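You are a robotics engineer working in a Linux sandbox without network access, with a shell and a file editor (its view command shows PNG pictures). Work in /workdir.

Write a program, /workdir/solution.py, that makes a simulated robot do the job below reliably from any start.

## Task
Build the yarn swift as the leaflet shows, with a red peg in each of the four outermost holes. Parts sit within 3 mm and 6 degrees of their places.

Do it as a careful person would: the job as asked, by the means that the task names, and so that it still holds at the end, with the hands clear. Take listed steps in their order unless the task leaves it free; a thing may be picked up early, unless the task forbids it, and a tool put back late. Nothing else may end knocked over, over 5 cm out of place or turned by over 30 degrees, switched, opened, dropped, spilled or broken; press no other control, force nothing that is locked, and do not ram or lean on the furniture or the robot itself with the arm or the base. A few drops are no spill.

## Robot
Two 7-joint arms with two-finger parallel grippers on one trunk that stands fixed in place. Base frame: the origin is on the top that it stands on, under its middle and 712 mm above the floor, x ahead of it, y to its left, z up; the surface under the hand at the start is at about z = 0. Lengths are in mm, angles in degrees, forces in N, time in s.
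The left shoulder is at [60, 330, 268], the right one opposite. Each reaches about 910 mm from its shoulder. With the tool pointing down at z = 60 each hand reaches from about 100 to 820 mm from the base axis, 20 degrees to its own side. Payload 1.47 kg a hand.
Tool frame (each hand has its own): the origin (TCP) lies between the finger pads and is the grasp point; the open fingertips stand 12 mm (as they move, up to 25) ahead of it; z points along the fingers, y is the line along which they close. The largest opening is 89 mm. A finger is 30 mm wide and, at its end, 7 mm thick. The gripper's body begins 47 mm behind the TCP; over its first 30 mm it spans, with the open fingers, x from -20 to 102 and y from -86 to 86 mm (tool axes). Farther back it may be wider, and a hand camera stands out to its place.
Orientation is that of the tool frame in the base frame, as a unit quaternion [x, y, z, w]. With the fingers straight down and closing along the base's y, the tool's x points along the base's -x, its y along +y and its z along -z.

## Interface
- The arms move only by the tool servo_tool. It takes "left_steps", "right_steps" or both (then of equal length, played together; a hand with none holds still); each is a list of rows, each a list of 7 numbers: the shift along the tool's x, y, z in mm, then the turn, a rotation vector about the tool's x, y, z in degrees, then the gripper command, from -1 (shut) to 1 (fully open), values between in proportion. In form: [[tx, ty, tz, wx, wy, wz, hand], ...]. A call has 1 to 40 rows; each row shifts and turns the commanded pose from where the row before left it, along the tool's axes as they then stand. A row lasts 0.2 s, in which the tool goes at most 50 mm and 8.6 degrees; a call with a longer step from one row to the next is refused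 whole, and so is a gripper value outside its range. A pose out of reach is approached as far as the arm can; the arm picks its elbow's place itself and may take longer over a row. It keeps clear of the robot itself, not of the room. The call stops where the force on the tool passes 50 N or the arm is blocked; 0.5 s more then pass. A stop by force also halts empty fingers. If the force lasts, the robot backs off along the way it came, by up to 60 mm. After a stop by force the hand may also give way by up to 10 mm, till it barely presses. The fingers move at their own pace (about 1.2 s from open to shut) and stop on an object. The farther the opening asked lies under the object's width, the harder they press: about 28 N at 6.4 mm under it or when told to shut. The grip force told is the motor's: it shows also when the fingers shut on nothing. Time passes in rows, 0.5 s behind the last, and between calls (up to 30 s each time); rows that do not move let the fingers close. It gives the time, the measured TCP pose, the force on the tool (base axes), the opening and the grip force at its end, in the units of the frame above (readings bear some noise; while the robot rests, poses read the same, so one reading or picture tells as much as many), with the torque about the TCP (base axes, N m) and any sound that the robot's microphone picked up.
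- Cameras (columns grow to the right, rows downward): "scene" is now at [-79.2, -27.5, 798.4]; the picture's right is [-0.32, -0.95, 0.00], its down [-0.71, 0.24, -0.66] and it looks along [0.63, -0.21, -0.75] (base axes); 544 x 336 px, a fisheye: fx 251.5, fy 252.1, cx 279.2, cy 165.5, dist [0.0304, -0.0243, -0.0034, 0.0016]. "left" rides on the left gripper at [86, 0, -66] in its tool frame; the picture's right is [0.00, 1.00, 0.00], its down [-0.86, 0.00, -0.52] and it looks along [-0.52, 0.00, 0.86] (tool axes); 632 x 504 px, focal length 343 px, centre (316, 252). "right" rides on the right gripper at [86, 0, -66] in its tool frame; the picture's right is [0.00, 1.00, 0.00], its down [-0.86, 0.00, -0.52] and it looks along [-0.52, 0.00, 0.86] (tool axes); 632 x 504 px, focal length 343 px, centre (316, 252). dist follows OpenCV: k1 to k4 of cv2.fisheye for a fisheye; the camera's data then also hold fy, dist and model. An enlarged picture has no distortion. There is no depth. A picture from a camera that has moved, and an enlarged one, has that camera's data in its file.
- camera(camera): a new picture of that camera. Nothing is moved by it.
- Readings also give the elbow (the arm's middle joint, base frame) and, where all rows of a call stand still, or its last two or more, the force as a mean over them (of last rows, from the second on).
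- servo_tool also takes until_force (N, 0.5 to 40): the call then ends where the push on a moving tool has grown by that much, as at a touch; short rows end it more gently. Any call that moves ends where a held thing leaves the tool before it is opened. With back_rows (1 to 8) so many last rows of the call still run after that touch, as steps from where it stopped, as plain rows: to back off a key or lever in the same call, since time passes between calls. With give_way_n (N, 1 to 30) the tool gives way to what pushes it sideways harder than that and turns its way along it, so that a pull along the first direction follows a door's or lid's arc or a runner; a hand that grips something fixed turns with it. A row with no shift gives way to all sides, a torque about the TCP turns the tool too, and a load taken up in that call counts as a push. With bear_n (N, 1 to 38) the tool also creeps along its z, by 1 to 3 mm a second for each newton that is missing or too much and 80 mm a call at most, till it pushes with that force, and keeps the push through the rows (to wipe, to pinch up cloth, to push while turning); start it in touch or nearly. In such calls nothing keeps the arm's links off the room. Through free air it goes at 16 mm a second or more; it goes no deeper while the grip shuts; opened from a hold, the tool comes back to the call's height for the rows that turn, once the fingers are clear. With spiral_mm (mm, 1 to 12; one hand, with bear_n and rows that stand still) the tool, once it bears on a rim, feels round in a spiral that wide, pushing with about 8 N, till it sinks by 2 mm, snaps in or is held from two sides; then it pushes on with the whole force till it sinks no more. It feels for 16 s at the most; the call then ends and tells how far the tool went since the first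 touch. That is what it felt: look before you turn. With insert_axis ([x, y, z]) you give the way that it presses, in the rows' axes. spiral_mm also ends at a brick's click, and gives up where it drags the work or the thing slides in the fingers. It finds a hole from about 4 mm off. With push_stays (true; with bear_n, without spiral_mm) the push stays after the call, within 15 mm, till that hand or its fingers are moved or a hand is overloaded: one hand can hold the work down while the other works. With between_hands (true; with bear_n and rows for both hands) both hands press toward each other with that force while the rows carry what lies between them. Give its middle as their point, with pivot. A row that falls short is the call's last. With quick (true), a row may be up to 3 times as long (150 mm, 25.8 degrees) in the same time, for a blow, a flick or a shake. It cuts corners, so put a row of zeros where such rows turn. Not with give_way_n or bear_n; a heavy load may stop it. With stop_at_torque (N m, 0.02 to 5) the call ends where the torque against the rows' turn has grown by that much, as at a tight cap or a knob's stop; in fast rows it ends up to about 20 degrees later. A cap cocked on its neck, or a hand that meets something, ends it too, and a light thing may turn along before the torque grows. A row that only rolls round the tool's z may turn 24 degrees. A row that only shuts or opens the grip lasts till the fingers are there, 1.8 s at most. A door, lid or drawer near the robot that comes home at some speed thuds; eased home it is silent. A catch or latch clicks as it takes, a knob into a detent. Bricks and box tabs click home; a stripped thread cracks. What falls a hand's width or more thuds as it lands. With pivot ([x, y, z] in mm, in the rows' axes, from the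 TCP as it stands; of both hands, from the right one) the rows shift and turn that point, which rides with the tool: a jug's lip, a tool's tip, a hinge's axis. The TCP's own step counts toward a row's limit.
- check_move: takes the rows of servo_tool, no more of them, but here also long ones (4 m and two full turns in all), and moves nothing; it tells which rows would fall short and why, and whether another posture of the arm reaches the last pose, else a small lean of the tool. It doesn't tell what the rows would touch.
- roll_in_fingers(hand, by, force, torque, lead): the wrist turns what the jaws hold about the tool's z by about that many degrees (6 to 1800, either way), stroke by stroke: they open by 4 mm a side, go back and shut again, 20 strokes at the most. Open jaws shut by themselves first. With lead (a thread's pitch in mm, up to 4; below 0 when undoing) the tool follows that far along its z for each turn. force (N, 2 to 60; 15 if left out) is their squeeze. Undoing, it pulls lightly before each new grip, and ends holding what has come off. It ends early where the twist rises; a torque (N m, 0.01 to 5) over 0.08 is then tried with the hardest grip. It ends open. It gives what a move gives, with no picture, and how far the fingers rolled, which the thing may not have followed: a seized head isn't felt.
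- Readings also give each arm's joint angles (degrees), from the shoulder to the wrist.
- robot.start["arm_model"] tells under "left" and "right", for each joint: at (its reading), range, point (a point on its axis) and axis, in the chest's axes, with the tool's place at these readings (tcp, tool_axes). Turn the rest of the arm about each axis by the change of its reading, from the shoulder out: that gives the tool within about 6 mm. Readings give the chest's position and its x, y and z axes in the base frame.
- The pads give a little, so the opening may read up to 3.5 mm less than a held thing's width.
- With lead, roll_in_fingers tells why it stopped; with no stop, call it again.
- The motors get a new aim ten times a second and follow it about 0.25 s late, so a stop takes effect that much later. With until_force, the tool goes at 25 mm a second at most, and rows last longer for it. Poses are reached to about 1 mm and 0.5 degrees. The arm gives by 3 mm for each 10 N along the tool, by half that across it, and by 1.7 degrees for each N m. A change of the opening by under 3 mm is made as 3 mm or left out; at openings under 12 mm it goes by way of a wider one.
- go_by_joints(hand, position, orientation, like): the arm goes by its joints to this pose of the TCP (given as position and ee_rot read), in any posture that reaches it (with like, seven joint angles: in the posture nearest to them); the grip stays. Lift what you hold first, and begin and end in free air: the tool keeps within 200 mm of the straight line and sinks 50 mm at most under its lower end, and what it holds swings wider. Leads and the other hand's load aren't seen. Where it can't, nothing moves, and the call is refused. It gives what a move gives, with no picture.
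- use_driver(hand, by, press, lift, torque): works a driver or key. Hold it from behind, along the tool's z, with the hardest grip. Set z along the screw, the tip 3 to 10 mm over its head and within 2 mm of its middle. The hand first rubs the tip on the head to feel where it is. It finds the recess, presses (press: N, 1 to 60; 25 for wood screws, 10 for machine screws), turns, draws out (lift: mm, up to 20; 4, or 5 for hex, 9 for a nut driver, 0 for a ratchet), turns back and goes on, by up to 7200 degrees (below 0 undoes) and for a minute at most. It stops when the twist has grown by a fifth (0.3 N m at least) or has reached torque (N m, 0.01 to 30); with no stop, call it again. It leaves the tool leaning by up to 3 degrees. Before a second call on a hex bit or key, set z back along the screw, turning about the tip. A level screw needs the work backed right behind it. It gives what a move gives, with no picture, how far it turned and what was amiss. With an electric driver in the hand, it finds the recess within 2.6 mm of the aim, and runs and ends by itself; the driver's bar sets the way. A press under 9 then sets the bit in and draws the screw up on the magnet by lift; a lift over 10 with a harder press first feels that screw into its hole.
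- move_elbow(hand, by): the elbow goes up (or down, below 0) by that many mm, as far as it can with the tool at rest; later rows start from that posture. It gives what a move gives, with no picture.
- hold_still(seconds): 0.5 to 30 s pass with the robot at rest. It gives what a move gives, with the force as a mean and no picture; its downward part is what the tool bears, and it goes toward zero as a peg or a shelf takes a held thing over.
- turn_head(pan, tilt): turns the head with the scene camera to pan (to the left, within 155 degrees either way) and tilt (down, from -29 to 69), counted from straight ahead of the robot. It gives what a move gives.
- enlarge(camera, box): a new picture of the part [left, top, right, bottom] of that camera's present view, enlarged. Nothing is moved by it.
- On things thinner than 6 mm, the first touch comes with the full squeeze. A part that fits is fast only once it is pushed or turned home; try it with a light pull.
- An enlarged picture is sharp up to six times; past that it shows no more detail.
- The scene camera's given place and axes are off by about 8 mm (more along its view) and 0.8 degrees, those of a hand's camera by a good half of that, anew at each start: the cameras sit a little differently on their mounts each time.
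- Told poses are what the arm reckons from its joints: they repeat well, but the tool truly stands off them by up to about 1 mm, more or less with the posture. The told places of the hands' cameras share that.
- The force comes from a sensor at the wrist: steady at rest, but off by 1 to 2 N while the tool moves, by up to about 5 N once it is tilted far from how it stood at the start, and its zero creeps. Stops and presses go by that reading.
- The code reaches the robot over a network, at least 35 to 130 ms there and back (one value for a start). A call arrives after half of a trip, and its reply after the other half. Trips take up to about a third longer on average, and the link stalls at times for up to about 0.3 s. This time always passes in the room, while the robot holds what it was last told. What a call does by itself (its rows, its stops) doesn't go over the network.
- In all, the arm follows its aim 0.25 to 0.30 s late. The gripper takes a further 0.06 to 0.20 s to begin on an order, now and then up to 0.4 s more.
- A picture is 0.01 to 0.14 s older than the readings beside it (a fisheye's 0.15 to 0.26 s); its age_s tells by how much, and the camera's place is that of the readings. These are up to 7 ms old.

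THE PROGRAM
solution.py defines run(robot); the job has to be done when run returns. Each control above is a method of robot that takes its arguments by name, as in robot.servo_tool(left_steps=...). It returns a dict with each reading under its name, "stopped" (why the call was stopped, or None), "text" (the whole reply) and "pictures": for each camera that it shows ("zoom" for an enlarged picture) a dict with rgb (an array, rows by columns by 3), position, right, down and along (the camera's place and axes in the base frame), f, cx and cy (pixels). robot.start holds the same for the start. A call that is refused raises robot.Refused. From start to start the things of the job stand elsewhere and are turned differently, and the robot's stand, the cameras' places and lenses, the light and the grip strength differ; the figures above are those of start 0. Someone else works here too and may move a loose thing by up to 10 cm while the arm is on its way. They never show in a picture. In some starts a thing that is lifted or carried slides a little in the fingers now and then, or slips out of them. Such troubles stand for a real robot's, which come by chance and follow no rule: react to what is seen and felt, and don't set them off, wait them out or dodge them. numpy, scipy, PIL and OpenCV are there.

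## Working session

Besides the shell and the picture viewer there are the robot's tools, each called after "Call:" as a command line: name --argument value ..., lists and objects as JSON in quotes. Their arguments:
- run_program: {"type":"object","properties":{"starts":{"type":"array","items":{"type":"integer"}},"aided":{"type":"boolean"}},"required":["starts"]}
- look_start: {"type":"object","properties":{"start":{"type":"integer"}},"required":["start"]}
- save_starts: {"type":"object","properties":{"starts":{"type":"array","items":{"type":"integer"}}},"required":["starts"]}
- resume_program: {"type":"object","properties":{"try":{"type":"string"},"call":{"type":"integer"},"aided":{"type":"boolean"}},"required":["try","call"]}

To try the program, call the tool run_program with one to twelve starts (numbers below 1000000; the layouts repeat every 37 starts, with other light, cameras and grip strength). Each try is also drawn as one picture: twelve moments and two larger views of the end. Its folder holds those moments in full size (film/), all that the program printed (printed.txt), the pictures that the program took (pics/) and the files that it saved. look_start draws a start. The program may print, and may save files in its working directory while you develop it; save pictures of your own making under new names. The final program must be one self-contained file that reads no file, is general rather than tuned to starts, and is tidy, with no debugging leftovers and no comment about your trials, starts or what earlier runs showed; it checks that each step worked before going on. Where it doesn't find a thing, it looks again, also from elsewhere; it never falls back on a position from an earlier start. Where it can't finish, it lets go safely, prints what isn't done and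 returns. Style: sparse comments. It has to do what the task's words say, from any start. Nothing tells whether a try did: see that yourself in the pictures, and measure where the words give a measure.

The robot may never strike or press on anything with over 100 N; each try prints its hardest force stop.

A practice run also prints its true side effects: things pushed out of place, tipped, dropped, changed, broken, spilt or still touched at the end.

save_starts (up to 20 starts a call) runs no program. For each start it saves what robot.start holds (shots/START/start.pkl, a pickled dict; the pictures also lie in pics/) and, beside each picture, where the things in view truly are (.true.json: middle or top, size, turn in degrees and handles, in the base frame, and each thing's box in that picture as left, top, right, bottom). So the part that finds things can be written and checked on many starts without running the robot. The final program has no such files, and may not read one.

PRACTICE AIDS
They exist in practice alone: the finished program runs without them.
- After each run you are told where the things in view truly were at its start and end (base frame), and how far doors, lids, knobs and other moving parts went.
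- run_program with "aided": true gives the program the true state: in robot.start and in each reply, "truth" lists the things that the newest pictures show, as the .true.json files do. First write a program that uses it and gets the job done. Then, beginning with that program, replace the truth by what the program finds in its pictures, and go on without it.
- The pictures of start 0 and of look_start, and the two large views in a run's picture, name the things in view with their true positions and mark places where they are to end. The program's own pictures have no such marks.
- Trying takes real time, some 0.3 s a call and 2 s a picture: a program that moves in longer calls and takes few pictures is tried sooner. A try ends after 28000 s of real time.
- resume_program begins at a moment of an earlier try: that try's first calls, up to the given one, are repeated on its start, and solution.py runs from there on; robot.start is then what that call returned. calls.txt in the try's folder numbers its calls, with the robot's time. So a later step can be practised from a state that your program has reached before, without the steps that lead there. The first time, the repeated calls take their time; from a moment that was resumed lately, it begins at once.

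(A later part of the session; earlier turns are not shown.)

```bash
cd /workdir && cat src/a_geometry.py src/b_shapes.py src/c_vision.py
```

```text
"""Builds the yarn swift: cross foot, spindle, collar, plain arm, teal arm, four pegs.

Poses are 4x4 matrices in the base frame; lengths are in mm, angles in degrees.
"""
import itertools
from collections import namedtuple
from contextlib import suppress
from functools import cache, cached_property

import cv2
import numpy as np
from scipy.spatial.transform import Rotation


# ---------------------------------------------------------------- geometry

def frame(axes, origin):
    T = np.eye(4)
    T[:3, :3], T[:3, 3] = axes, origin
    return T


def shift(x=0.0, y=0.0, z=0.0):
    return frame(np.eye(3), (x, y, z))


def turn(x=0.0, y=0.0, z=0.0):
    return twist((0, 0, 0, x, y, z))


def twist(v):
    return frame(cv2.Rodrigues(np.radians(np.array(v[3:6], float)))[0], v[:3])


def swung(centre, yaw):
    return shift(*centre) @ turn(z=yaw) @ shift(*-centre)


def untwist(T):
    return np.r_[T[:3, 3], Rotation.from_matrix(T[:3, :3]).as_rotvec(degrees=True)]


def inv(T):
    return frame(T[:3, :3].T, -T[:3, :3].T @ T[:3, 3])


def apply(T, points):
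    return np.asarray(points) @ np.swapaxes(T[..., :3, :3], -1, -2) + (
        T[:3, 3] if T.ndim == 2 else T[..., None, :3, 3])


def norm(v):
    return np.sqrt(np.einsum("...i,...i->...", v, v))


def unit(v):
    return v / np.maximum(norm(v), 1e-9)[..., None]


def wrap(angle, period=360.0):
    return (angle + period / 2) % period - period / 2


def heading(v):
    return np.degrees(np.arctan2(v[1], v[0]))


def angle(a, b):
    return np.degrees(np.arccos(np.clip(np.dot(a, b), -1, 1)))


def spread(low, high, pitch):
    n = max(1, int(round(abs(high - low) / pitch)))
    return low + (high - low) * (np.arange(n) + 0.5) / n


UP = np.array([0.0, 0.0, 1.0])


class Solid:
    """A box, or a cylinder along its z."""

    def __init__(self, pose, half, is_round=False):
        self.pose, self.half, self.is_round = pose, np.array(half, float), is_round

    def moved(self, T):
        return Solid(T @ self.pose, self.half, self.is_round)

    def grown(self, by):
        return Solid(self.pose, self.half + by, self.is_round)

    def distance(self, points):
        q = np.abs(apply(inv(self.pose), points))
        if self.is_round:
            q = np.stack([norm(q[..., :2]), q[..., 2]], -1) - self.half[1:]
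        else:
            q = q - self.half
        return norm(np.maximum(q, 0)) + np.minimum(q.max(-1), 0)

    def hides(self, points, eye, grow=0.0):
        to_local = inv(self.pose)
        e = apply(to_local, eye)
        d = apply(to_local, points) - e + 1e-7
        half = self.half + grow
        a, b = (-half - e) / d, (half - e) / d
        near, far = np.minimum(a, b), np.maximum(a, b)
        if self.is_round:
            dd = norm(d[..., :2]) ** 2
            mid = -(d[..., :2] @ e[:2]) / dd
            root = mid ** 2 - (e[:2] @ e[:2] - half[0] ** 2) / dd
            root = np.sign(root) * np.sqrt(np.abs(root))
            near[..., :2], far[..., :2] = (mid - root)[..., None], (mid + root)[..., None]
        return np.maximum(near.max(-1), 0) < np.minimum(far.min(-1), 1)


def box(x, y, z):
    low, high = np.array([x, y, z], float).T
    return Solid(shift(*(low + high) / 2), np.abs(high - low) / 2)


def post(x, y, radius, z):
    return Solid(shift(x, y, (z[0] + z[1]) / 2), (radius, radius, abs(z[1] - z[0]) / 2), True)


def surface(solid, pitch):
    """Points all over a solid, its edges included."""
    axes = [np.linspace(-h, h, int(np.ceil(2 * h / pitch)) + 1) for h in solid.half]
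    grid = np.stack(np.meshgrid(*axes), -1).reshape(-1, 3)
    grid = grid[(np.abs(grid) > solid.half - 1e-6).any(1)]
    if solid.is_round:
        grid[:, :2] = unit(grid[:, :2]) * np.abs(grid[:, :2]).max(1)[:, None]
    return apply(solid.pose, grid)


# ---------------------------------------------------------------- the kit

X, Y, Z = np.eye(3)


def line_edge(a, b, first, second, pitch=4.0):
    """Samples of an edge: point, tangent and the normals of its two faces."""
    a, b = np.array(a, float), np.array(b, float)
    length = norm(b - a)
    return [(a + (b - a) * s / length, unit(b - a), first, second)
            for s in spread(1, length - 1, pitch)]


def ring_edge(centre, radius, normal, count=20):
    return [(centre + radius * (np.cos(a) * X + np.sin(a) * Y), np.cos(a) * Y - np.sin(a) * X,
             normal, normal) for a in np.arange(count) * 2 * np.pi / count]


def facing(edges, eye):
    sight = unit(eye - edges[:, 0])
    return np.einsum("nki,ni->nk", edges[:, 2:], sight)


class Shape:
    is_round, bright, axis = False, False, X

    @cached_property
    def body(self):
        return np.vstack([surface(solid, 10) for solid in self.solids])


class Bar(Shape):
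    """A bar along x with a half lap in its middle, open to +z (lap=1) or -z (lap=-1)."""

    def __init__(self, colour, size, lap, bore, peg_holes=()):
        self.colour, self.half, self.lap = colour, np.array(size) / 2, lap
        l, w, h = self.half
        gap, bevel = w + 0.4, 2.0
        top = lap * Z
        self.solids = [box((-l, -gap), (-w, w), (-h, h)), box((gap, l), (-w, w), (-h, h)),
                       box((-gap - 1, gap + 1), (-w, w), (0, -lap * h))]
        edges = []
        for s in (-1, 1):
            edges += line_edge((-l, s * w, -lap * h), (l, s * w, -lap * h), s * Y, -top)
            edges += line_edge((-gap, s * w, 0), (gap, s * w, 0), s * Y, top)
            edges += line_edge((s * gap, -w, 0), (s * gap, w, 0), top, top)
            x = s * (gap + bevel)
            edges += line_edge((x, -w, lap * h), (x, w, lap * h), top, top)
            for t in (-1, 1):
                edges += line_edge((x, t * w, lap * h), (s * l, t * w, lap * h), t * Y, top)
                edges += line_edge((s * l, -w, t * h), (s * l, w, t * h), s * X, t * Z, 2)
                edges += line_edge((s * l, t * w, -h), (s * l, t * w, h), s * X, t * Y, 2)
                edges += line_edge((s * gap, t * w, 0), (s * gap, t * w, lap * (h - bevel)),
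                                   -s * X, t * Y, 2)
        self.probes = np.array([e for e in edges if abs(e[0][0]) > gap + bevel][::4])
        self.core = np.outer(np.linspace(-0.85, 0.85, 6) * l, X)
        self.rests = [(np.eye(4), h)] * 3 + [(turn(x=90), w)]
        holes = [(0 * Z, bore / 2, top), (-h * top, bore / 2, -top)]
        holes += [(s * x * X + t * h * Z, 5.3, t * Z)
                  for x in peg_holes for s in (-1, 1) for t in (-1, 1)]
        for hole in holes:
            edges += ring_edge(*hole)
        self.edges = np.array(edges)
        self.holes = np.array([(centre, normal) for centre, _, normal in holes])

    def outline(self, eye):
        edges = self.edges[facing(self.edges, eye).max(1) > 0.05]
        hidden = np.any([s.hides(edges[:, 0], eye, -0.6) for s in self.solids], 0)
        return edges[~hidden, 0], edges[~hidden, 1]


class Turned(Shape):
    """A turned part along z, given by its profile of (radius, z) from the bottom up."""

    is_round, axis = True, Z

    def __init__(self, colour, profile, solids, bore=0.0):
        self.colour, self.profile, self.solids = colour, np.array(profile, float), solids
        r, z = self.profile.T
        self.half = np.array([r.max(), r.max(), z.max()])
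        closed = np.vstack([(0, z[0]), self.profile, (0, z[-1])])
        along = unit(np.diff(closed, axis=0))
        normals = along[:, ::-1] * (1, -1)
        rims = []
        for (radius, height), below, above in zip(self.profile, normals, normals[1:]):
            for point, tangent, _, _ in ring_edge(height * Z, radius, Z, int(12 + 2 * radius)):
                out = unit(point * (1, 1, 0))
                rims.append((point, tangent, below[0] * out + below[1] * Z,
                             above[0] * out + above[1] * Z))
        holes = [(z[0] * Z, -Z), (z[-1] * Z, Z)] if bore else []
        for centre, normal in holes:
            rims += ring_edge(centre, bore / 2, normal)
        self.holes = np.array(holes).reshape(-1, 2, 3)
        self.edges = np.array(rims)
        self.flanks = np.array([(*(a + (b - a) * s / norm(b - a)), *normal)
                                for a, b, normal in zip(self.profile, self.profile[1:], normals[1:])
                                for s in spread(0, norm(b - a), 2.0) if normal[0] > 0.1])
        facets = [apply(turn(z=a), [(radius, 0, height), Z, (0.966, 0.259, 0), (0.966, -0.259, 0)])
                  for radius, height, _, _ in self.flanks[1::4] for a in range(0, 360, 30)]
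        ends = self.edges[np.abs(self.edges[:, 0, 2]) > 0.85 * z.max()]
        self.probes = np.vstack([facets, ends[::2]])
        self.core = (np.array([e[0] for e in ring_edge(0 * Z, 14, Z, 6)]) if bore
                     else np.outer(np.linspace(-0.85, 0.85, 6) * z.max(), Z))
        self.rests = [(np.eye(4), z.max()), (turn(y=90), r.max())]

    def outline(self, eye):
        faces = facing(self.edges, eye)
        sharp = np.einsum("ni,ni->n", self.edges[:, 2], self.edges[:, 3])
        crease = (sharp < 0.6) | (sharp > 0.9999)
        rims = self.edges[(faces.max(1) > 0) & ((faces.min(1) < 0) | crease)]
        r, z, nr, nz = self.flanks.T
        cosine = (r - nz * (eye[2] - z) / nr) / max(norm(eye[:2]), 1e-6)
        seen = np.abs(cosine) < 1
        points, tangents = [rims[:, 0]], [rims[:, 1]]
        for side in (-1, 1):
            a = np.arctan2(eye[1], eye[0]) + side * np.arccos(np.clip(cosine, -1, 1))
            points.append(np.stack([r * np.cos(a), r * np.sin(a), z], 1)[seen])
            tangents.append(np.stack([-nz * np.cos(a), -nz * np.sin(a), nr], 1)[seen])
        points, tangents = np.vstack(points), np.vstack(tangents)
        ray = points[:, None] + unit(eye - points)[:, None] * np.arange(1.5, 100, 2)[:, None]
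        limit = np.interp(ray[..., 2], self.profile[:, 1], self.profile[:, 0], -1, -1)
        free = (norm(ray[..., :2]) > limit - 0.2).all(1)
        return points[free], tangents[free]


class Lines(Shape):
    """Fixed edges, or painted lines if bright."""

    def __init__(self, edges, bright=False):
        self.edges, self.bright = np.array(edges), bright

    def outline(self, eye):
        edges = self.edges[facing(self.edges, eye).max(1) > 0.05]
        return edges[:, 0], edges[:, 1]


def rectangle(x, y, half_x, half_y, z, pitch):
    corners = [(x + a * half_x, y + b * half_y, z) for a, b in ((1, 1), (1, -1), (-1, -1), (-1, 1))]
    return [e for i in range(4) for e in line_edge(corners[i - 1], corners[i], Z, Z, pitch)]


PEG_HOLES, PEG_SHOULDER = (105, 135, 165), -31
ARM_HEIGHT = 43  # over the middle of the feet
LAP_PLAY = 1.4  # how far one arm turns before it takes the other along
TEAL_ROCK = 1.9  # how far the same play lets an end of the teal arm rest above or below level
BOTTOM_FOOT = Bar("brown", (220, 40, 24), 1, 13.3)
CROSS_FOOT = Bar("brown", (220, 40, 24), -1, 13.3)
PLAIN_ARM = Bar("beech", (360, 32, 18), 1, 13.4, PEG_HOLES)
TEAL_ARM = Bar("teal", (360, 32, 18), -1, 13.4, PEG_HOLES)
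COLLAR = Turned("cream", [(19, -11), (20, -10), (20, 10), (19, 11)],
                [post(0, 0, 20, (-11, 11))], bore=13)
SPINDLE = Turned("steel", [(4.1, -44), (6, -41), (6, 34.3), (3.8, 44)], [post(0, 0, 6, (-44, 44))])
PEG = Turned("red", [(3.5, -46), (4.95, -43.5), (4.95, -31), (10, -31), (10, -26.5), (7.5, -17),
                     (7.5, 26), (11, 34.5), (10.7, 41), (4.2, 46)],
             [post(0, 0, 5, (-46, -31)), post(0, 0, 10, (-31, -22)), post(0, 0, 7.5, (-22, 30)),
              post(0, 0, 11, (30, 46))])
THREADED = (COLLAR, PLAIN_ARM, TEAL_ARM)  # these go over the spindle

MAT_TOP = 6.0
MAT_EDGE = Lines(rectangle(0, 0, 140, 380, MAT_TOP, 6))
MAT_GRID = Lines([((x + d, y, MAT_TOP), X, Z, Z) for x in range(-120, 120, 20)
                  for y in range(-360, 361, 20) for d in (7, 13)] +
                 [((x, y + d, MAT_TOP), Y, Z, Z) for x in range(-120, 121, 20)
                  for y in range(-360, 360, 20) for d in (7, 13)], bright=True)
JIG = shift(20, 0, 18) @ turn(z=90)
SPINDLE_STAND = shift(-10, 300, 50)
PEG_STANDS = [shift(x, y, 53) for y in (-230, -315) for x in (-10, 80)]


# ---------------------------------------------------------------- measuring in pictures

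RANDOM = np.random.default_rng(0)
CAMERA_MOUNT = shift(86.4, 0, -66) @ turn(y=-31.15) @ turn(z=90)


def finger_reach(opening):
    """How far the fingertips stand ahead of the TCP."""
    return np.sqrt(55.0 ** 2 - (opening / 2 - 9) ** 2) - 30


def finger_solids(opening):
    tip, y = finger_reach(opening), opening / 2
    solids = []
    for s in (-1, 1):
        solids += [box((-15, 15), (s * y, s * (y + 6.5)), (tip - 42, tip)),
                   box((-9, 9), (s * (y + 5), s * (y + 14)), (tip - 40, tip - 7)),
                   box((-14, 14), (s * (y + 1), s * (y + 19)), (-47, tip - 37))]
    return solids


def log_tones(rgb):
    """Per pixel log(R/G), log(B/G) and log(G)."""
    r, g, b = cv2.split(np.log(rgb + 8))
    return cv2.merge([r - g, b - g, g])


class View:
    """A hand camera's picture. All views share the array that holds the camera's mount error."""

    def __init__(self, picture, mount_error, tcp, opening):
        self.rgb = np.asarray(picture["rgb"], np.uint8)
        self.mount_error, self.opening = mount_error, opening
        axes = np.column_stack([picture[k] for k in ("right", "down", "along")])
        self.tool = frame(Rotation.from_matrix(axes @ CAMERA_MOUNT[:3, :3].T).as_matrix(), tcp)
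        self.f = picture["f"]
        self.centre = np.array([picture["cx"], picture["cy"]]) - 0.5
        self.size = np.array(self.rgb.shape[1::-1])

    @property
    def pose(self):
        return self.tool @ CAMERA_MOUNT @ twist(self.mount_error)

    @cached_property
    def smooth(self):
        return cv2.GaussianBlur(self.rgb.astype(np.float32), (0, 0), 0.7)

    @cached_property
    def tones(self):
        return log_tones(self.smooth)

    def project(self, points):
        q = apply(inv(self.pose), points)
        return q[..., :2] / np.maximum(q[..., 2:], 1.0) * self.f + self.centre

    def inside(self, pixels, border=3):
        return ((pixels > border) & (pixels < self.size - 1 - border)).all(-1)

    def sees(self, points, others=()):
        seen = self.inside(self.project(points))
        eye, tool = self.pose[:3, 3], self.tool
        for solid in finger_solids(self.opening):
            seen[seen] = ~solid.moved(tool).hides(points[seen], eye, 1.0)
        for solid in others:
            seen[seen] = ~solid.hides(points[seen], eye, -0.5)
        return seen

    def outline(self, shape, pose, others=()):
        """A shape's visible edge points, their pixels, their normals, and which run lengthwise."""
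        points, tangents = shape.outline(apply(inv(pose), self.pose[:3, 3]))
        seen = self.sees(apply(pose, points), others)
        points, tangents = points[seen], tangents[seen]
        pixels = self.project(apply(pose, points))
        along = unit(self.project(apply(pose, points + 0.1 * tangents)) - pixels)
        return points, pixels, along[:, ::-1] * (1, -1), np.abs(tangents @ shape.axis) > 0.99

    def scale(self, points):
        """Pixels per mm."""
        return self.f / norm(points - self.pose[:3, 3])

    def edges_across(self, pixels, normals, reach, bright=False):
        """The best edges within reach along each normal: their offsets and merits from 0 to 1."""
        if not len(pixels):
            return np.zeros((2, 0, 4))
        limit = min(np.ceil(reach.max()), 90) + 2.5
        steps = np.arange(-limit, limit + 0.1, 0.5)
        sideways = normals[:, ::-1] * (1, -1)
        lanes = np.array([
            cv2.remap(self.smooth, np.float32((pixels + side * sideways)[:, None]
                                              + steps[:, None] * normals[:, None]),
                      None, cv2.INTER_CUBIC, borderMode=cv2.BORDER_REPLICATE)
            for side in (-1.5, 0, 1.5)])
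        profile = lanes.mean(0)
        if bright:
            grey = profile.sum(2)
            strength = grey[:, 4:-4] - np.maximum(grey[:, :-8], grey[:, 8:]) * 0.6 \
                - np.minimum(grey[:, :-8], grey[:, 8:]) * 0.4
        else:
            strength = norm(profile[:, 5:-3] - profile[:, 3:-5])
        steps = steps[5:-5]
        a, b, c = strength[:, :-2], strength[:, 1:-1], strength[:, 2:]
        askew = norm(lanes[0] - lanes[2])[:, 5:-5]
        merit = b ** 2 / (b ** 2 + (0.7 * askew) ** 2 + 4 * np.abs(b) + 25)
        merit *= (b >= a) & (b > c) & (b > 2) & (np.abs(steps) <= reach[:, None])
        best = np.arange(len(pixels))[:, None], np.argsort(-merit, 1)[:, :4]
        a, b, c = a[best], b[best], c[best]
        fine = 0.25 * (a - c) / np.minimum(a - 2 * b + c, -1e-6)
        return steps[best[1]] + np.clip(fine, -0.5, 0.5), merit[best]


def adjust(layout, sigma, reaches):
    """The parameters x that bring most model edges onto edges in the pictures.

    layout(x) lists (view, shape, pose, solids that may hide it); sigma is the spread expected
    of each parameter, 0 for a fixed one; each round looks for edges within its reach in mm.
    """
    free = np.flatnonzero(sigma)
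    x, sigma = np.zeros(len(sigma)), np.array(sigma, float)[free]
    for reach in reaches:
        samples, edges = [], []
        for view, shape, pose, others in layout(x):
            points, pixels, normals, _ = view.outline(shape, pose, others)
            scale = view.scale(apply(pose, points))
            samples.append((points, normals))
            edges.append((*view.edges_across(pixels, normals, reach * scale + 2, shape.bright),
                          scale))
        offsets, merits, scale = map(np.concatenate, zip(*edges))

        def across(at):
            return np.concatenate([
                (view.project(apply(pose, points)) * normals).sum(1)
                for (view, _, pose, _), (points, normals) in zip(layout(at), samples)])

        J = (np.stack([across(x + 0.01 * np.eye(len(x))[i]) for i in free]) - across(x)).T / 0.01
        steps = RANDOM.normal(0, sigma * reach / reaches[0], (60 if reach > 1.5 else 1, len(free)))
        steps[0] = 0
        for blur in np.geomspace(reach / 3, max(0.1, reach / 20), 7):
            width = 0.5 + blur * scale
            misses = (offsets - (steps @ J.T)[..., None]) / width[:, None]
            pull = merits * np.exp(-0.5 * np.minimum(misses ** 2, 30))
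            targets = offsets[np.arange(len(J)), pull.argmax(-1)]
            weights = 0.3 * pull.max(-1) / width ** 2
            normal = (J.T * weights[:, None]) @ J + np.diag(sigma ** -2)
            wanted = (weights * targets) @ J - x[free] / sigma ** 2
            steps = np.linalg.solve(normal, wanted[..., None])[..., 0]
        scores = pull.max(-1).sum(1) - 0.5 * norm((x[free] + steps) / sigma) ** 2
        x[free] += steps[scores.argmax()]
    layout(x)
    return x


def support(sights):
    """From 0 to 1: how far the pictures bear out the edges, both lengthwise and across."""
    hits, counts = np.zeros(2), np.zeros(2)
    for view, shape, pose, others in sights:
        points, pixels, normals, lengthwise = view.outline(shape, pose, others)
        slack = 1.1 + 0.25 * view.scale(apply(pose, points))
        merits = view.edges_across(pixels, normals, slack, shape.bright)[1][:, 0]
        hits += np.bincount(lengthwise, np.clip(merits * 4 - 0.7, 0, 1), 2)
        counts += np.bincount(lengthwise, minlength=2)
    overall = hits.sum() / (counts.sum() + 10)
    return float(np.min((hits + 15 * overall) / (counts + 15)))


def fit(items, views, pivot, sigma, reaches=(6, 3, 1, 1)):
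    """Moves items (shape, pose, solids that may hide it) as one. Returns support and motion."""
    def motion(x):
        return pivot @ twist(x) @ inv(pivot)

    def layout(x):
        return [(view, shape, motion(x) @ pose, others)
                for view in views for shape, pose, others in items]

    x = adjust(layout, sigma, reaches)
    return support(layout(x)), motion(x)
```

```bash
cd /workdir && cat src/d_search.py src/e_arm.py
```

```text
# ---------------------------------------------------------------- finding things

# log(R/G) and log(B/G) relative to the mat's: their middle, their spread, their slant.
COLOURS = {"mat": ((0.0, 0.0), (0.11, 0.07), 0.0),
           "teal": ((-0.07, 0.18), (0.28, 0.09), 0.0),
           "red": ((1.05, 0.12), (0.26, 0.25), 0.0),
           "brown": ((0.62, -0.02), (0.11, 0.19), 0.7),
           "beech": ((0.55, -0.19), (0.13, 0.16), 0.2),
           "cream": ((0.35, 0.04), (0.10, 0.12), 0.0),
           "steel": ((0.30, 0.10), (0.18, 0.15), 0.0)}


class Evidence:
    """Where a view shows one colour, and up to what height each pixel is hidden."""

    def __init__(self, view, colour, tint, others=(), ignored=()):
        self.view = view
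        middle, width, slant = COLOURS[colour]
        a, b, light = cv2.split(view.tones - np.float32(tint + (*middle, 0)))
        burnt = view.smooth > 248
        a, b = a * ~(burnt[..., 0] & (a < 0)), b * ~(burnt[..., 1] & (b > 0))
        distance = ((a + slant * b) / width[0]) ** 2 + (b / width[1]) ** 2
        if colour not in ("cream", "steel", "beech"):
            distance[burnt[..., 0] & (view.smooth[..., 1] > 200)] = 9
        darkest = -0.3 if colour in ("cream", "steel") else -1.2
        self.like = np.clip((light - darkest) * 4 + 1, 0, 1) / (1 + distance ** 3)
        self.cover = np.full(a.shape, -np.inf, np.float32)
        fingers = [s.moved(view.tool) for s in finger_solids(view.opening)]
        layers = [(s.pose[2, 3], s) for s in others] + [(1e4, s) for s in (*ignored, *fingers)]
        to_camera = inv(view.pose)
        for height, solid in sorted(layers, key=lambda layer: layer[0]):
            points = surface(solid, max(solid.half.min(), solid.half.max() / 6))
            points = points[apply(to_camera, points)[:, 2] > 10]
            if len(points):
                hull = cv2.convexHull(view.project(points).astype(np.int32))
                cv2.fillConvexPoly(self.cover, hull, float(height))

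    @cached_property
    def near_edge(self):
        change = cv2.morphologyEx(self.view.tones, cv2.MORPH_GRADIENT, np.ones((4, 4)))
        strong = (contrast(change) > 0.7).astype(np.uint8)
        distance = cv2.distanceTransform(1 - strong, cv2.DIST_L2, 3)
        return cv2.blur(self.like, (5, 5)) * (distance < 22 * self.view.f / self.view.pose[2, 3])

    def pixels(self, points):
        """The indices of the points' pixels, and which of the points can be seen."""
        pixels = self.view.project(points)
        seen = self.view.inside(pixels, 0)
        u, v = np.moveaxis((pixels * seen[..., None] + 0.5).astype(int), -1, 0)
        return (v, u), seen & (self.cover[v, u] < points[..., 2])


def contrast(change):
    size = norm(change * np.float32([10, 10, 5])) ** 2
    return size / (1 + size)


def match(shape, poses, evidence, gap=2.0):
    """From 0 to 1 for each pose: how well the pictures show the shape's outline and holes."""
    axes, origins = poses[:, :3, :3], poses[:, :3, 3]
    sums = np.zeros((4, len(poses)))

    def placed(i, points):
        return np.einsum("nij,nj->ni", axes[i], points)

    def faces(eyes, points, normals):
        return eyes @ normals.T - (points * normals).sum(1)

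    points, tangents, first, second = np.moveaxis(shape.probes, 1, 0)
    for e in evidence:
        tones = e.view.tones
        eyes = np.einsum("nji,nj->ni", axes, e.view.pose[:3, 3] - origins)
        i, k = np.nonzero(faces(eyes, points, first) * faces(eyes, points, second) < 0)
        out = unit(np.cross(tangents[k], eyes[i] - points[k]))
        out = placed(i, out * gap * np.sign((out * (first + second)[k]).sum(1))[:, None])
        at = placed(i, points[k]) + origins[i]
        (inner, seen), (outer, seen_too) = e.pixels(at - out), e.pixels(at + out)
        seen &= seen_too
        step = np.maximum(contrast(tones[inner] - tones[outer]) * (1 - 0.25 * e.like[outer]), 0)
        sums[0] += np.bincount(i, seen * e.like[inner] * step, len(poses))
        sums[1] += np.bincount(i, seen, len(poses))
        i, k = np.nonzero(faces(eyes, *np.moveaxis(shape.holes, 1, 0)) > 0.5 * norm(eyes)[:, None])
        at = placed(i, shape.holes[k, 0]) + origins[i]
        hole, seen = e.pixels(at)
        rim = np.min([tones[e.pixels(at + 10 * side * axes[i, :, a])[0]][:, 2]
                      for side in (-1, 1) for a in (0, 1)], 0)
        dark = np.clip((rim - tones[hole][:, 2]) * 3, 0, 1)
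        sums[2] += np.bincount(i, seen * dark, len(poses))
        sums[3] += np.bincount(i, seen, len(poses))
    holes = (sums[2] + 0.3) / (sums[3] + 0.5) if len(shape.holes) else 1.0
    return sums[0] / (sums[1] + 0.05 * len(points)) * (0.4 + 0.6 * holes)


def colour_share(points, evidence):
    total, count = 0, 0.3
    for e in evidence:
        pixels, seen = e.pixels(points)
        total, count = total + (e.near_edge[pixels] * seen).sum(-1), count + seen.sum(-1)
    return total / count


def lying(shape, evidence, low, high, count=60000):
    """Poses between two corners of the table that have the shape's colour along their middle."""
    poses = []
    for rest, height in shape.rests:
        n = count // len(shape.rests)
        tries = int(np.prod(high - low) / 10 / len(shape.rests)) + n
        raised = RANDOM.uniform(0, 70, tries) * (RANDOM.random(tries) < 0.5)
        centres = np.c_[RANDOM.uniform(low, high, (tries, 2)), height + 4 + raised]
        likely = np.flatnonzero(colour_share(centres[:, None], evidence) > 0.45)
        if len(likely):
            pick = RANDOM.choice(likely, min(n, 100 * len(likely)))
            slope = np.arcsin(np.minimum(raised[pick] / shape.half.max(), 0.8))
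            angles = np.c_[RANDOM.uniform(0, 2 * np.pi, len(pick)),
                           slope * RANDOM.integers(-1, 2, len(pick))]
            batch = np.tile(np.eye(4), (len(pick), 1, 1))
            batch[:, :3, :3] = Rotation.from_euler("ZY", angles).as_matrix() @ rest[:3, :3]
            batch[:, :3, 3] = centres[pick]
            share = colour_share(apply(batch, shape.core), evidence)
            poses += list(batch[np.argsort(-np.minimum(share, 0.75), kind="stable")[:n // 10]])
    return poses


def polish(shape, pose, evidence, gaps, count=150):
    """Random search near a pose, ever finer. Returns the score and the pose."""
    for gap in gaps:
        sigma = np.repeat([gap, min(gap / shape.half.max(), 0.12)], 3) * (1, 1, 0.5, 0.5, 0.5, 1)
        steps = RANDOM.normal(0, 1, (count, 6)) * sigma * RANDOM.choice([0.4, 1, 2], (count, 1))
        steps[0] = 0
        poses = np.tile(pose, (count, 1, 1))
        poses[:, :3, :3] = Rotation.from_rotvec(steps[:, 3:]).as_matrix() @ pose[:3, :3]
        poses[:, :3, 3] += steps[:, :3]
        poses[1::3, :3, 3] += np.outer(RANDOM.normal(0, gap / 25, len(poses[1::3])),
                                       pose[:3, :3] @ shape.core[0])
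        sunk = -apply(poses, shape.probes[::3, 0])[..., 2].min(1)
        scores = match(shape, poses, evidence, gap) - 0.02 * np.maximum(sunk - 2, 0)
        pose = poses[scores.argmax()]
    return scores.max(), pose


def search(shape, evidence, poses):
    """The few likeliest poses of a shape near any of the given ones."""
    if not poses:
        return []
    poses = np.array(poses)
    scores = match(shape, poses, evidence, min(6.0, 0.7 * shape.half.min()))
    marks, found = apply(poses, shape.core), []
    while len(found) < 12 and scores.max() > 0.05:
        best = scores.argmax()
        found.append((0.0, poses[best]))
        same_way_up = np.abs(poses[:, 2, 2] - poses[best, 2, 2]) < 0.5
        scores[same_way_up & (norm(marks - marks[best]).max(1) < 20)] = 0
    for gaps, keep in (((5, 4, 3), 12), ((4, 3, 3, 2), 6), ((3, 2, 2, 2), 4)):
        found = sorted((polish(shape, pose, evidence, gaps) for _, pose in found[:keep]),
                       key=lambda result: -result[0])
    return [pose for score, pose in found if score > 0.2]


def search_by_top(shape, evidence, low, high):
    """Upright poses of a mirror-bright pin, of which only the top has a colour of its own."""
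    x, y = np.meshgrid(*(np.arange(a, b, 2.5) for a, b in zip(low, high)))
    ring = np.array([edge[0] for edge in ring_edge(0 * Z, 9, Z, 8)])
    found = []
    for ground in (0, MAT_TOP, MAT_TOP + 18, MAT_TOP + 24):
        tops = np.c_[x.ravel(), y.ravel(), np.full(x.size, ground + 2 * shape.half[2])]
        tops = tops[colour_share(tops[:, None], evidence) > 0.6]
        if len(tops):
            around = colour_share(tops[:, None] + ring, evidence)
            best = np.argmax(colour_share(tops[:, None], evidence) - around)
            found.append(shift(*tops[best] - shape.half[2] * Z))
    return found


# ---------------------------------------------------------------- moving

class Trouble(Exception):
    """A step went wrong in a way that another attempt may mend."""


HAND_BODY = [box((-22, 38), (-52, 52), (-75, -47)), box((-32, 32), (-52, 52), (-110, -80)),
             box((-59, -32), (-18, 18), (-126, -84)), box((69, 103), (-15, 15), (-84, -48)),
             box((45, 75), (-7, 7), (-120, -84)),
             post(0, 0, 52, (-220, -120)), post(0, 0, 70, (-330, -230))]
BODY_POINTS = np.vstack([surface(s, s.half[0] / 2 if s.is_round else 13) for s in HAND_BODY])


@cache
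def hand_points(opening):
    tip, y = finger_reach(opening), opening / 2
    links = [(x, s * (y + 17 + 31 * t), tip - 38 - 30 * t)
             for x in (-9, 9) for s in (-1, 1) for t in np.linspace(0, 1, 5)]
    return np.vstack([BODY_POINTS, links] + [surface(s, 10) for s in finger_solids(opening)])


def hand_solids(pose, opening):
    links = box((-9, 9), (-opening / 2 - 48, opening / 2 + 48), (-47, -25))
    return [solid.moved(pose) for solid in HAND_BODY + finger_solids(opening) + [links]]


def tool_pose(point, yaw, pitch=0.0):
    """Fingers down with the camera toward yaw; a positive pitch lowers the camera."""
    return shift(*point) @ turn(z=yaw) @ turn(x=180) @ turn(y=-pitch)


def lifted(pose, height):
    return shift(z=height) @ pose


def column(pose, height):
    return [lifted(pose, z) for z in np.linspace(0, height, int(abs(height) / 15) + 2)]


def backed(pick, distance):
    """The tool drawn back from a grip, as straight up as the open fingers allow."""
    closing = pick[:3, 1]
    return shift(*unit(UP - closing * closing[2]) * distance) @ pick


def is_clear(poses, points, solids, margin):
    """Whether the points keep their margin (one, or one for each pose) from the solids."""
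    if len(poses) * len(points) > 5000 and not is_clear(poses, points[::11], solids, margin):
        return False
    cloud = apply(np.array(poses), points)
    margin = np.broadcast_to(margin, len(poses))[:, None]
    low, high = cloud.min(1) - margin, cloud.max(1) + margin
    for solid in solids:
        centre, extent = solid.pose[:3, 3], np.abs(solid.pose[:3, :3]) @ solid.half
        near = ((low < centre + extent) & (high > centre - extent)).all(1)
        if near.any() and (solid.distance(cloud[near]) < margin[near]).any():
            return False
    return True


class Arm:
    def __init__(self, robot, name, readings):
        self.robot, self.name, self.readings = robot, name, readings
        shoulder = np.add(readings["chest position"], robot.start["arm_model"][name]["point"][0])
        self.base = shoulder * (1, 1, 0)
        self.mount_error = np.zeros(6)
        self.grip_command = 1.0

    @property
    def pose(self):
        axes = Rotation.from_quat(self.readings[f"{self.name}_ee_rot"]).as_matrix()
        return frame(axes, self.readings[f"{self.name}_position"])

    @property
    def opening(self):
        return self.readings[f"{self.name}_opening"]

    @property
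    def joints(self):
        return list(self.readings[f"{self.name}_joint angles"])

    def to_polar(self, pose):
        """Azimuth, radius, height, spin and two leans, all reckoned round the arm's base."""
        offset = pose[:3, 3] - self.base
        axes = turn(z=-heading(offset)) @ pose
        lean = unit(np.array([axes[1, 2], -axes[0, 2], 0])) * angle(-UP, axes[:3, 2])
        spin = heading((turn(*-lean) @ axes)[:, 0])
        return np.array([heading(offset), norm(offset[:2]), offset[2], spin, *lean[:2]])

    def from_polar(self, q):
        azimuth, radius, height, spin, *lean = np.moveaxis(np.array(q, float), -1, 0)

        def turns(*vector):
            return Rotation.from_rotvec(np.stack(np.broadcast_arrays(*vector), -1), degrees=True)

        poses = np.zeros(radius.shape + (4, 4)) + shift(*self.base)
        poses[..., :3, :3] = (turns(0, 0, azimuth) * turns(*lean, 0) * turns(0, 0, spin)
                              * turns(180, 0, 0)).as_matrix()
        poses[..., :3, 3] += turns(0, 0, azimuth).apply(np.stack([radius, 0 * radius, height], -1))
        return poses

    def strain(self, pose):
        """A cost for holding the tool so; infinite where the arm surely cannot."""
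        q = self.to_polar(pose)
        wrist = norm((apply(pose, (0, 0, -270)) - self.base)[:2])
        if not 170 < wrist < 700 or q[1] < 85 or abs(q[0]) > 130 or abs(q[3]) > 155:
            return np.inf
        cramped = max(0, np.interp(q[2], (40, 130), (220, 190)) - wrist)
        return (q[3] / 100) ** 4 + max(0, 205 - wrist, wrist - 650) / 12 + cramped / 2

    def sweep(self, start, end, bulge=0.0, lag=0.0):
        """Poses round the base, swinging outward by bulge and spinning early or late by lag."""
        a, b = self.to_polar(start), self.to_polar(end)
        d = b - a
        length = norm(np.r_[np.radians(d[0]) * max(a[1], b[1]), d[1:3]]) + 2 * abs(bulge)
        turning = abs(d[0] + d[3]) + abs(lag) * 2 + norm(d[4:])
        swing = np.array([0, bulge, 0, lag, 0, 0])
        t = np.linspace(0, 1, 2 * int(max(length / 40, turning / 7)) + 3)[:, None]
        return list(self.from_polar(a + d * t + swing * np.sin(np.pi * t)))

    def row(self, step):
        return [float(v) for v in step] + [self.grip_command]

    def can_follow(self, *paths):
        poses = [self.pose]
        for path in paths:
            poses += path[:-2:len(path) // 16 + 1] + path[-2:]
        rows = [self.row(untwist(inv(a) @ b)) for a, b in zip(poses, poses[1:])]
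        try:
            reply = self.robot.check_move(**{f"{self.name}_steps": rows})
        except self.robot.Refused:
            return False
        return "fall short" not in reply["text"]

    def play(self, rows, **options):
        """Returns why the rows were stopped, or None."""
        for i in range(0, len(rows), 40):
            reply = self.robot.servo_tool(**{f"{self.name}_steps": rows[i:i + 40]}, **options)
            self.readings.update(reply)
            if reply["stopped"]:
                return reply["stopped"]
        return None

    def move(self, poses, stride=45.0, touch=None):
        """Follows the poses. With touch (N) it may end early, and tells whether it did."""
        steps, last = [], self.pose
        for pose in poses:
            step = untwist(inv(last) @ pose)
            n = int(max(norm(step[:3]) / stride, norm(step[3:]) / 8.4)) + 1
            steps += [np.r_[apply(turn(*-step[3:] * i / n), step[:3]), step[3:]] / n
                      for i in range(n)]
            last = pose
        steps = np.vstack([steps, np.zeros((2, 6))])
        # Shifts count in tenths of a mm; what rounding takes from one row goes to the next.
        steps[:, :3] = np.diff(steps[:, :3].cumsum(0).round(1), axis=0, prepend=0)
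        options = {"until_force": touch} if touch else {}
        stopped = self.play([self.row(step) for step in steps], **options)
        if stopped and (not touch or "left the tool" in stopped):
            raise Trouble(stopped)
        if not stopped and norm(self.pose[:3, 3] - last[:3, 3]) > 10:
            raise Trouble("the arm fell short")
        return bool(stopped)

    def set_fingers(self, opening):
        self.grip_command = float(np.clip(opening / 44.5 - 1, -1, 1))
        if self.play([self.row(np.zeros(6))]):
            self.play([self.row(np.zeros(6))])

    def shut(self, width):
        self.set_fingers(0)
        if not width - 5 < self.opening < width + 5:
            raise Trouble("the fingers didn't shut on what they were to take")

    def raise_elbow(self):
        self.readings.update(self.robot.move_elbow(hand=self.name, by=100))

    def unwind(self, azimuth, radius, height):
        """Goes to a pose by the joints, so that the third ends in the middle of its range."""
        pose = self.from_polar((azimuth, radius, height, 0, 0, 0))
        with suppress(self.robot.Refused):
            self.readings.update(self.robot.go_by_joints(
                hand=self.name, position=pose[:3, 3].tolist(),
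                orientation=Rotation.from_matrix(pose[:3, :3]).as_quat().tolist(),
                like=[float(azimuth), -15, 0, 115, 0, 80, 0]))

    def view(self, picture):
        return View(picture, self.mount_error, self.pose[:3, 3], self.opening)

    def look(self):
        self.readings.update(self.robot.camera(camera=self.name))
        return self.view(self.readings["pictures"][self.name])

    def zoom(self, view, point, radius):
        """An enlarged view of what lies within the radius of a point."""
        half = np.clip(view.f * radius / norm(point - view.pose[:3, 3]), 45, 240)
        centre = np.clip(view.project(point), half, view.size - half)
        corners = [int(v) for v in (*(centre - half), *(centre + half))]
        return self.view(self.robot.enlarge(camera=self.name, box=corners)["pictures"]["zoom"])
```

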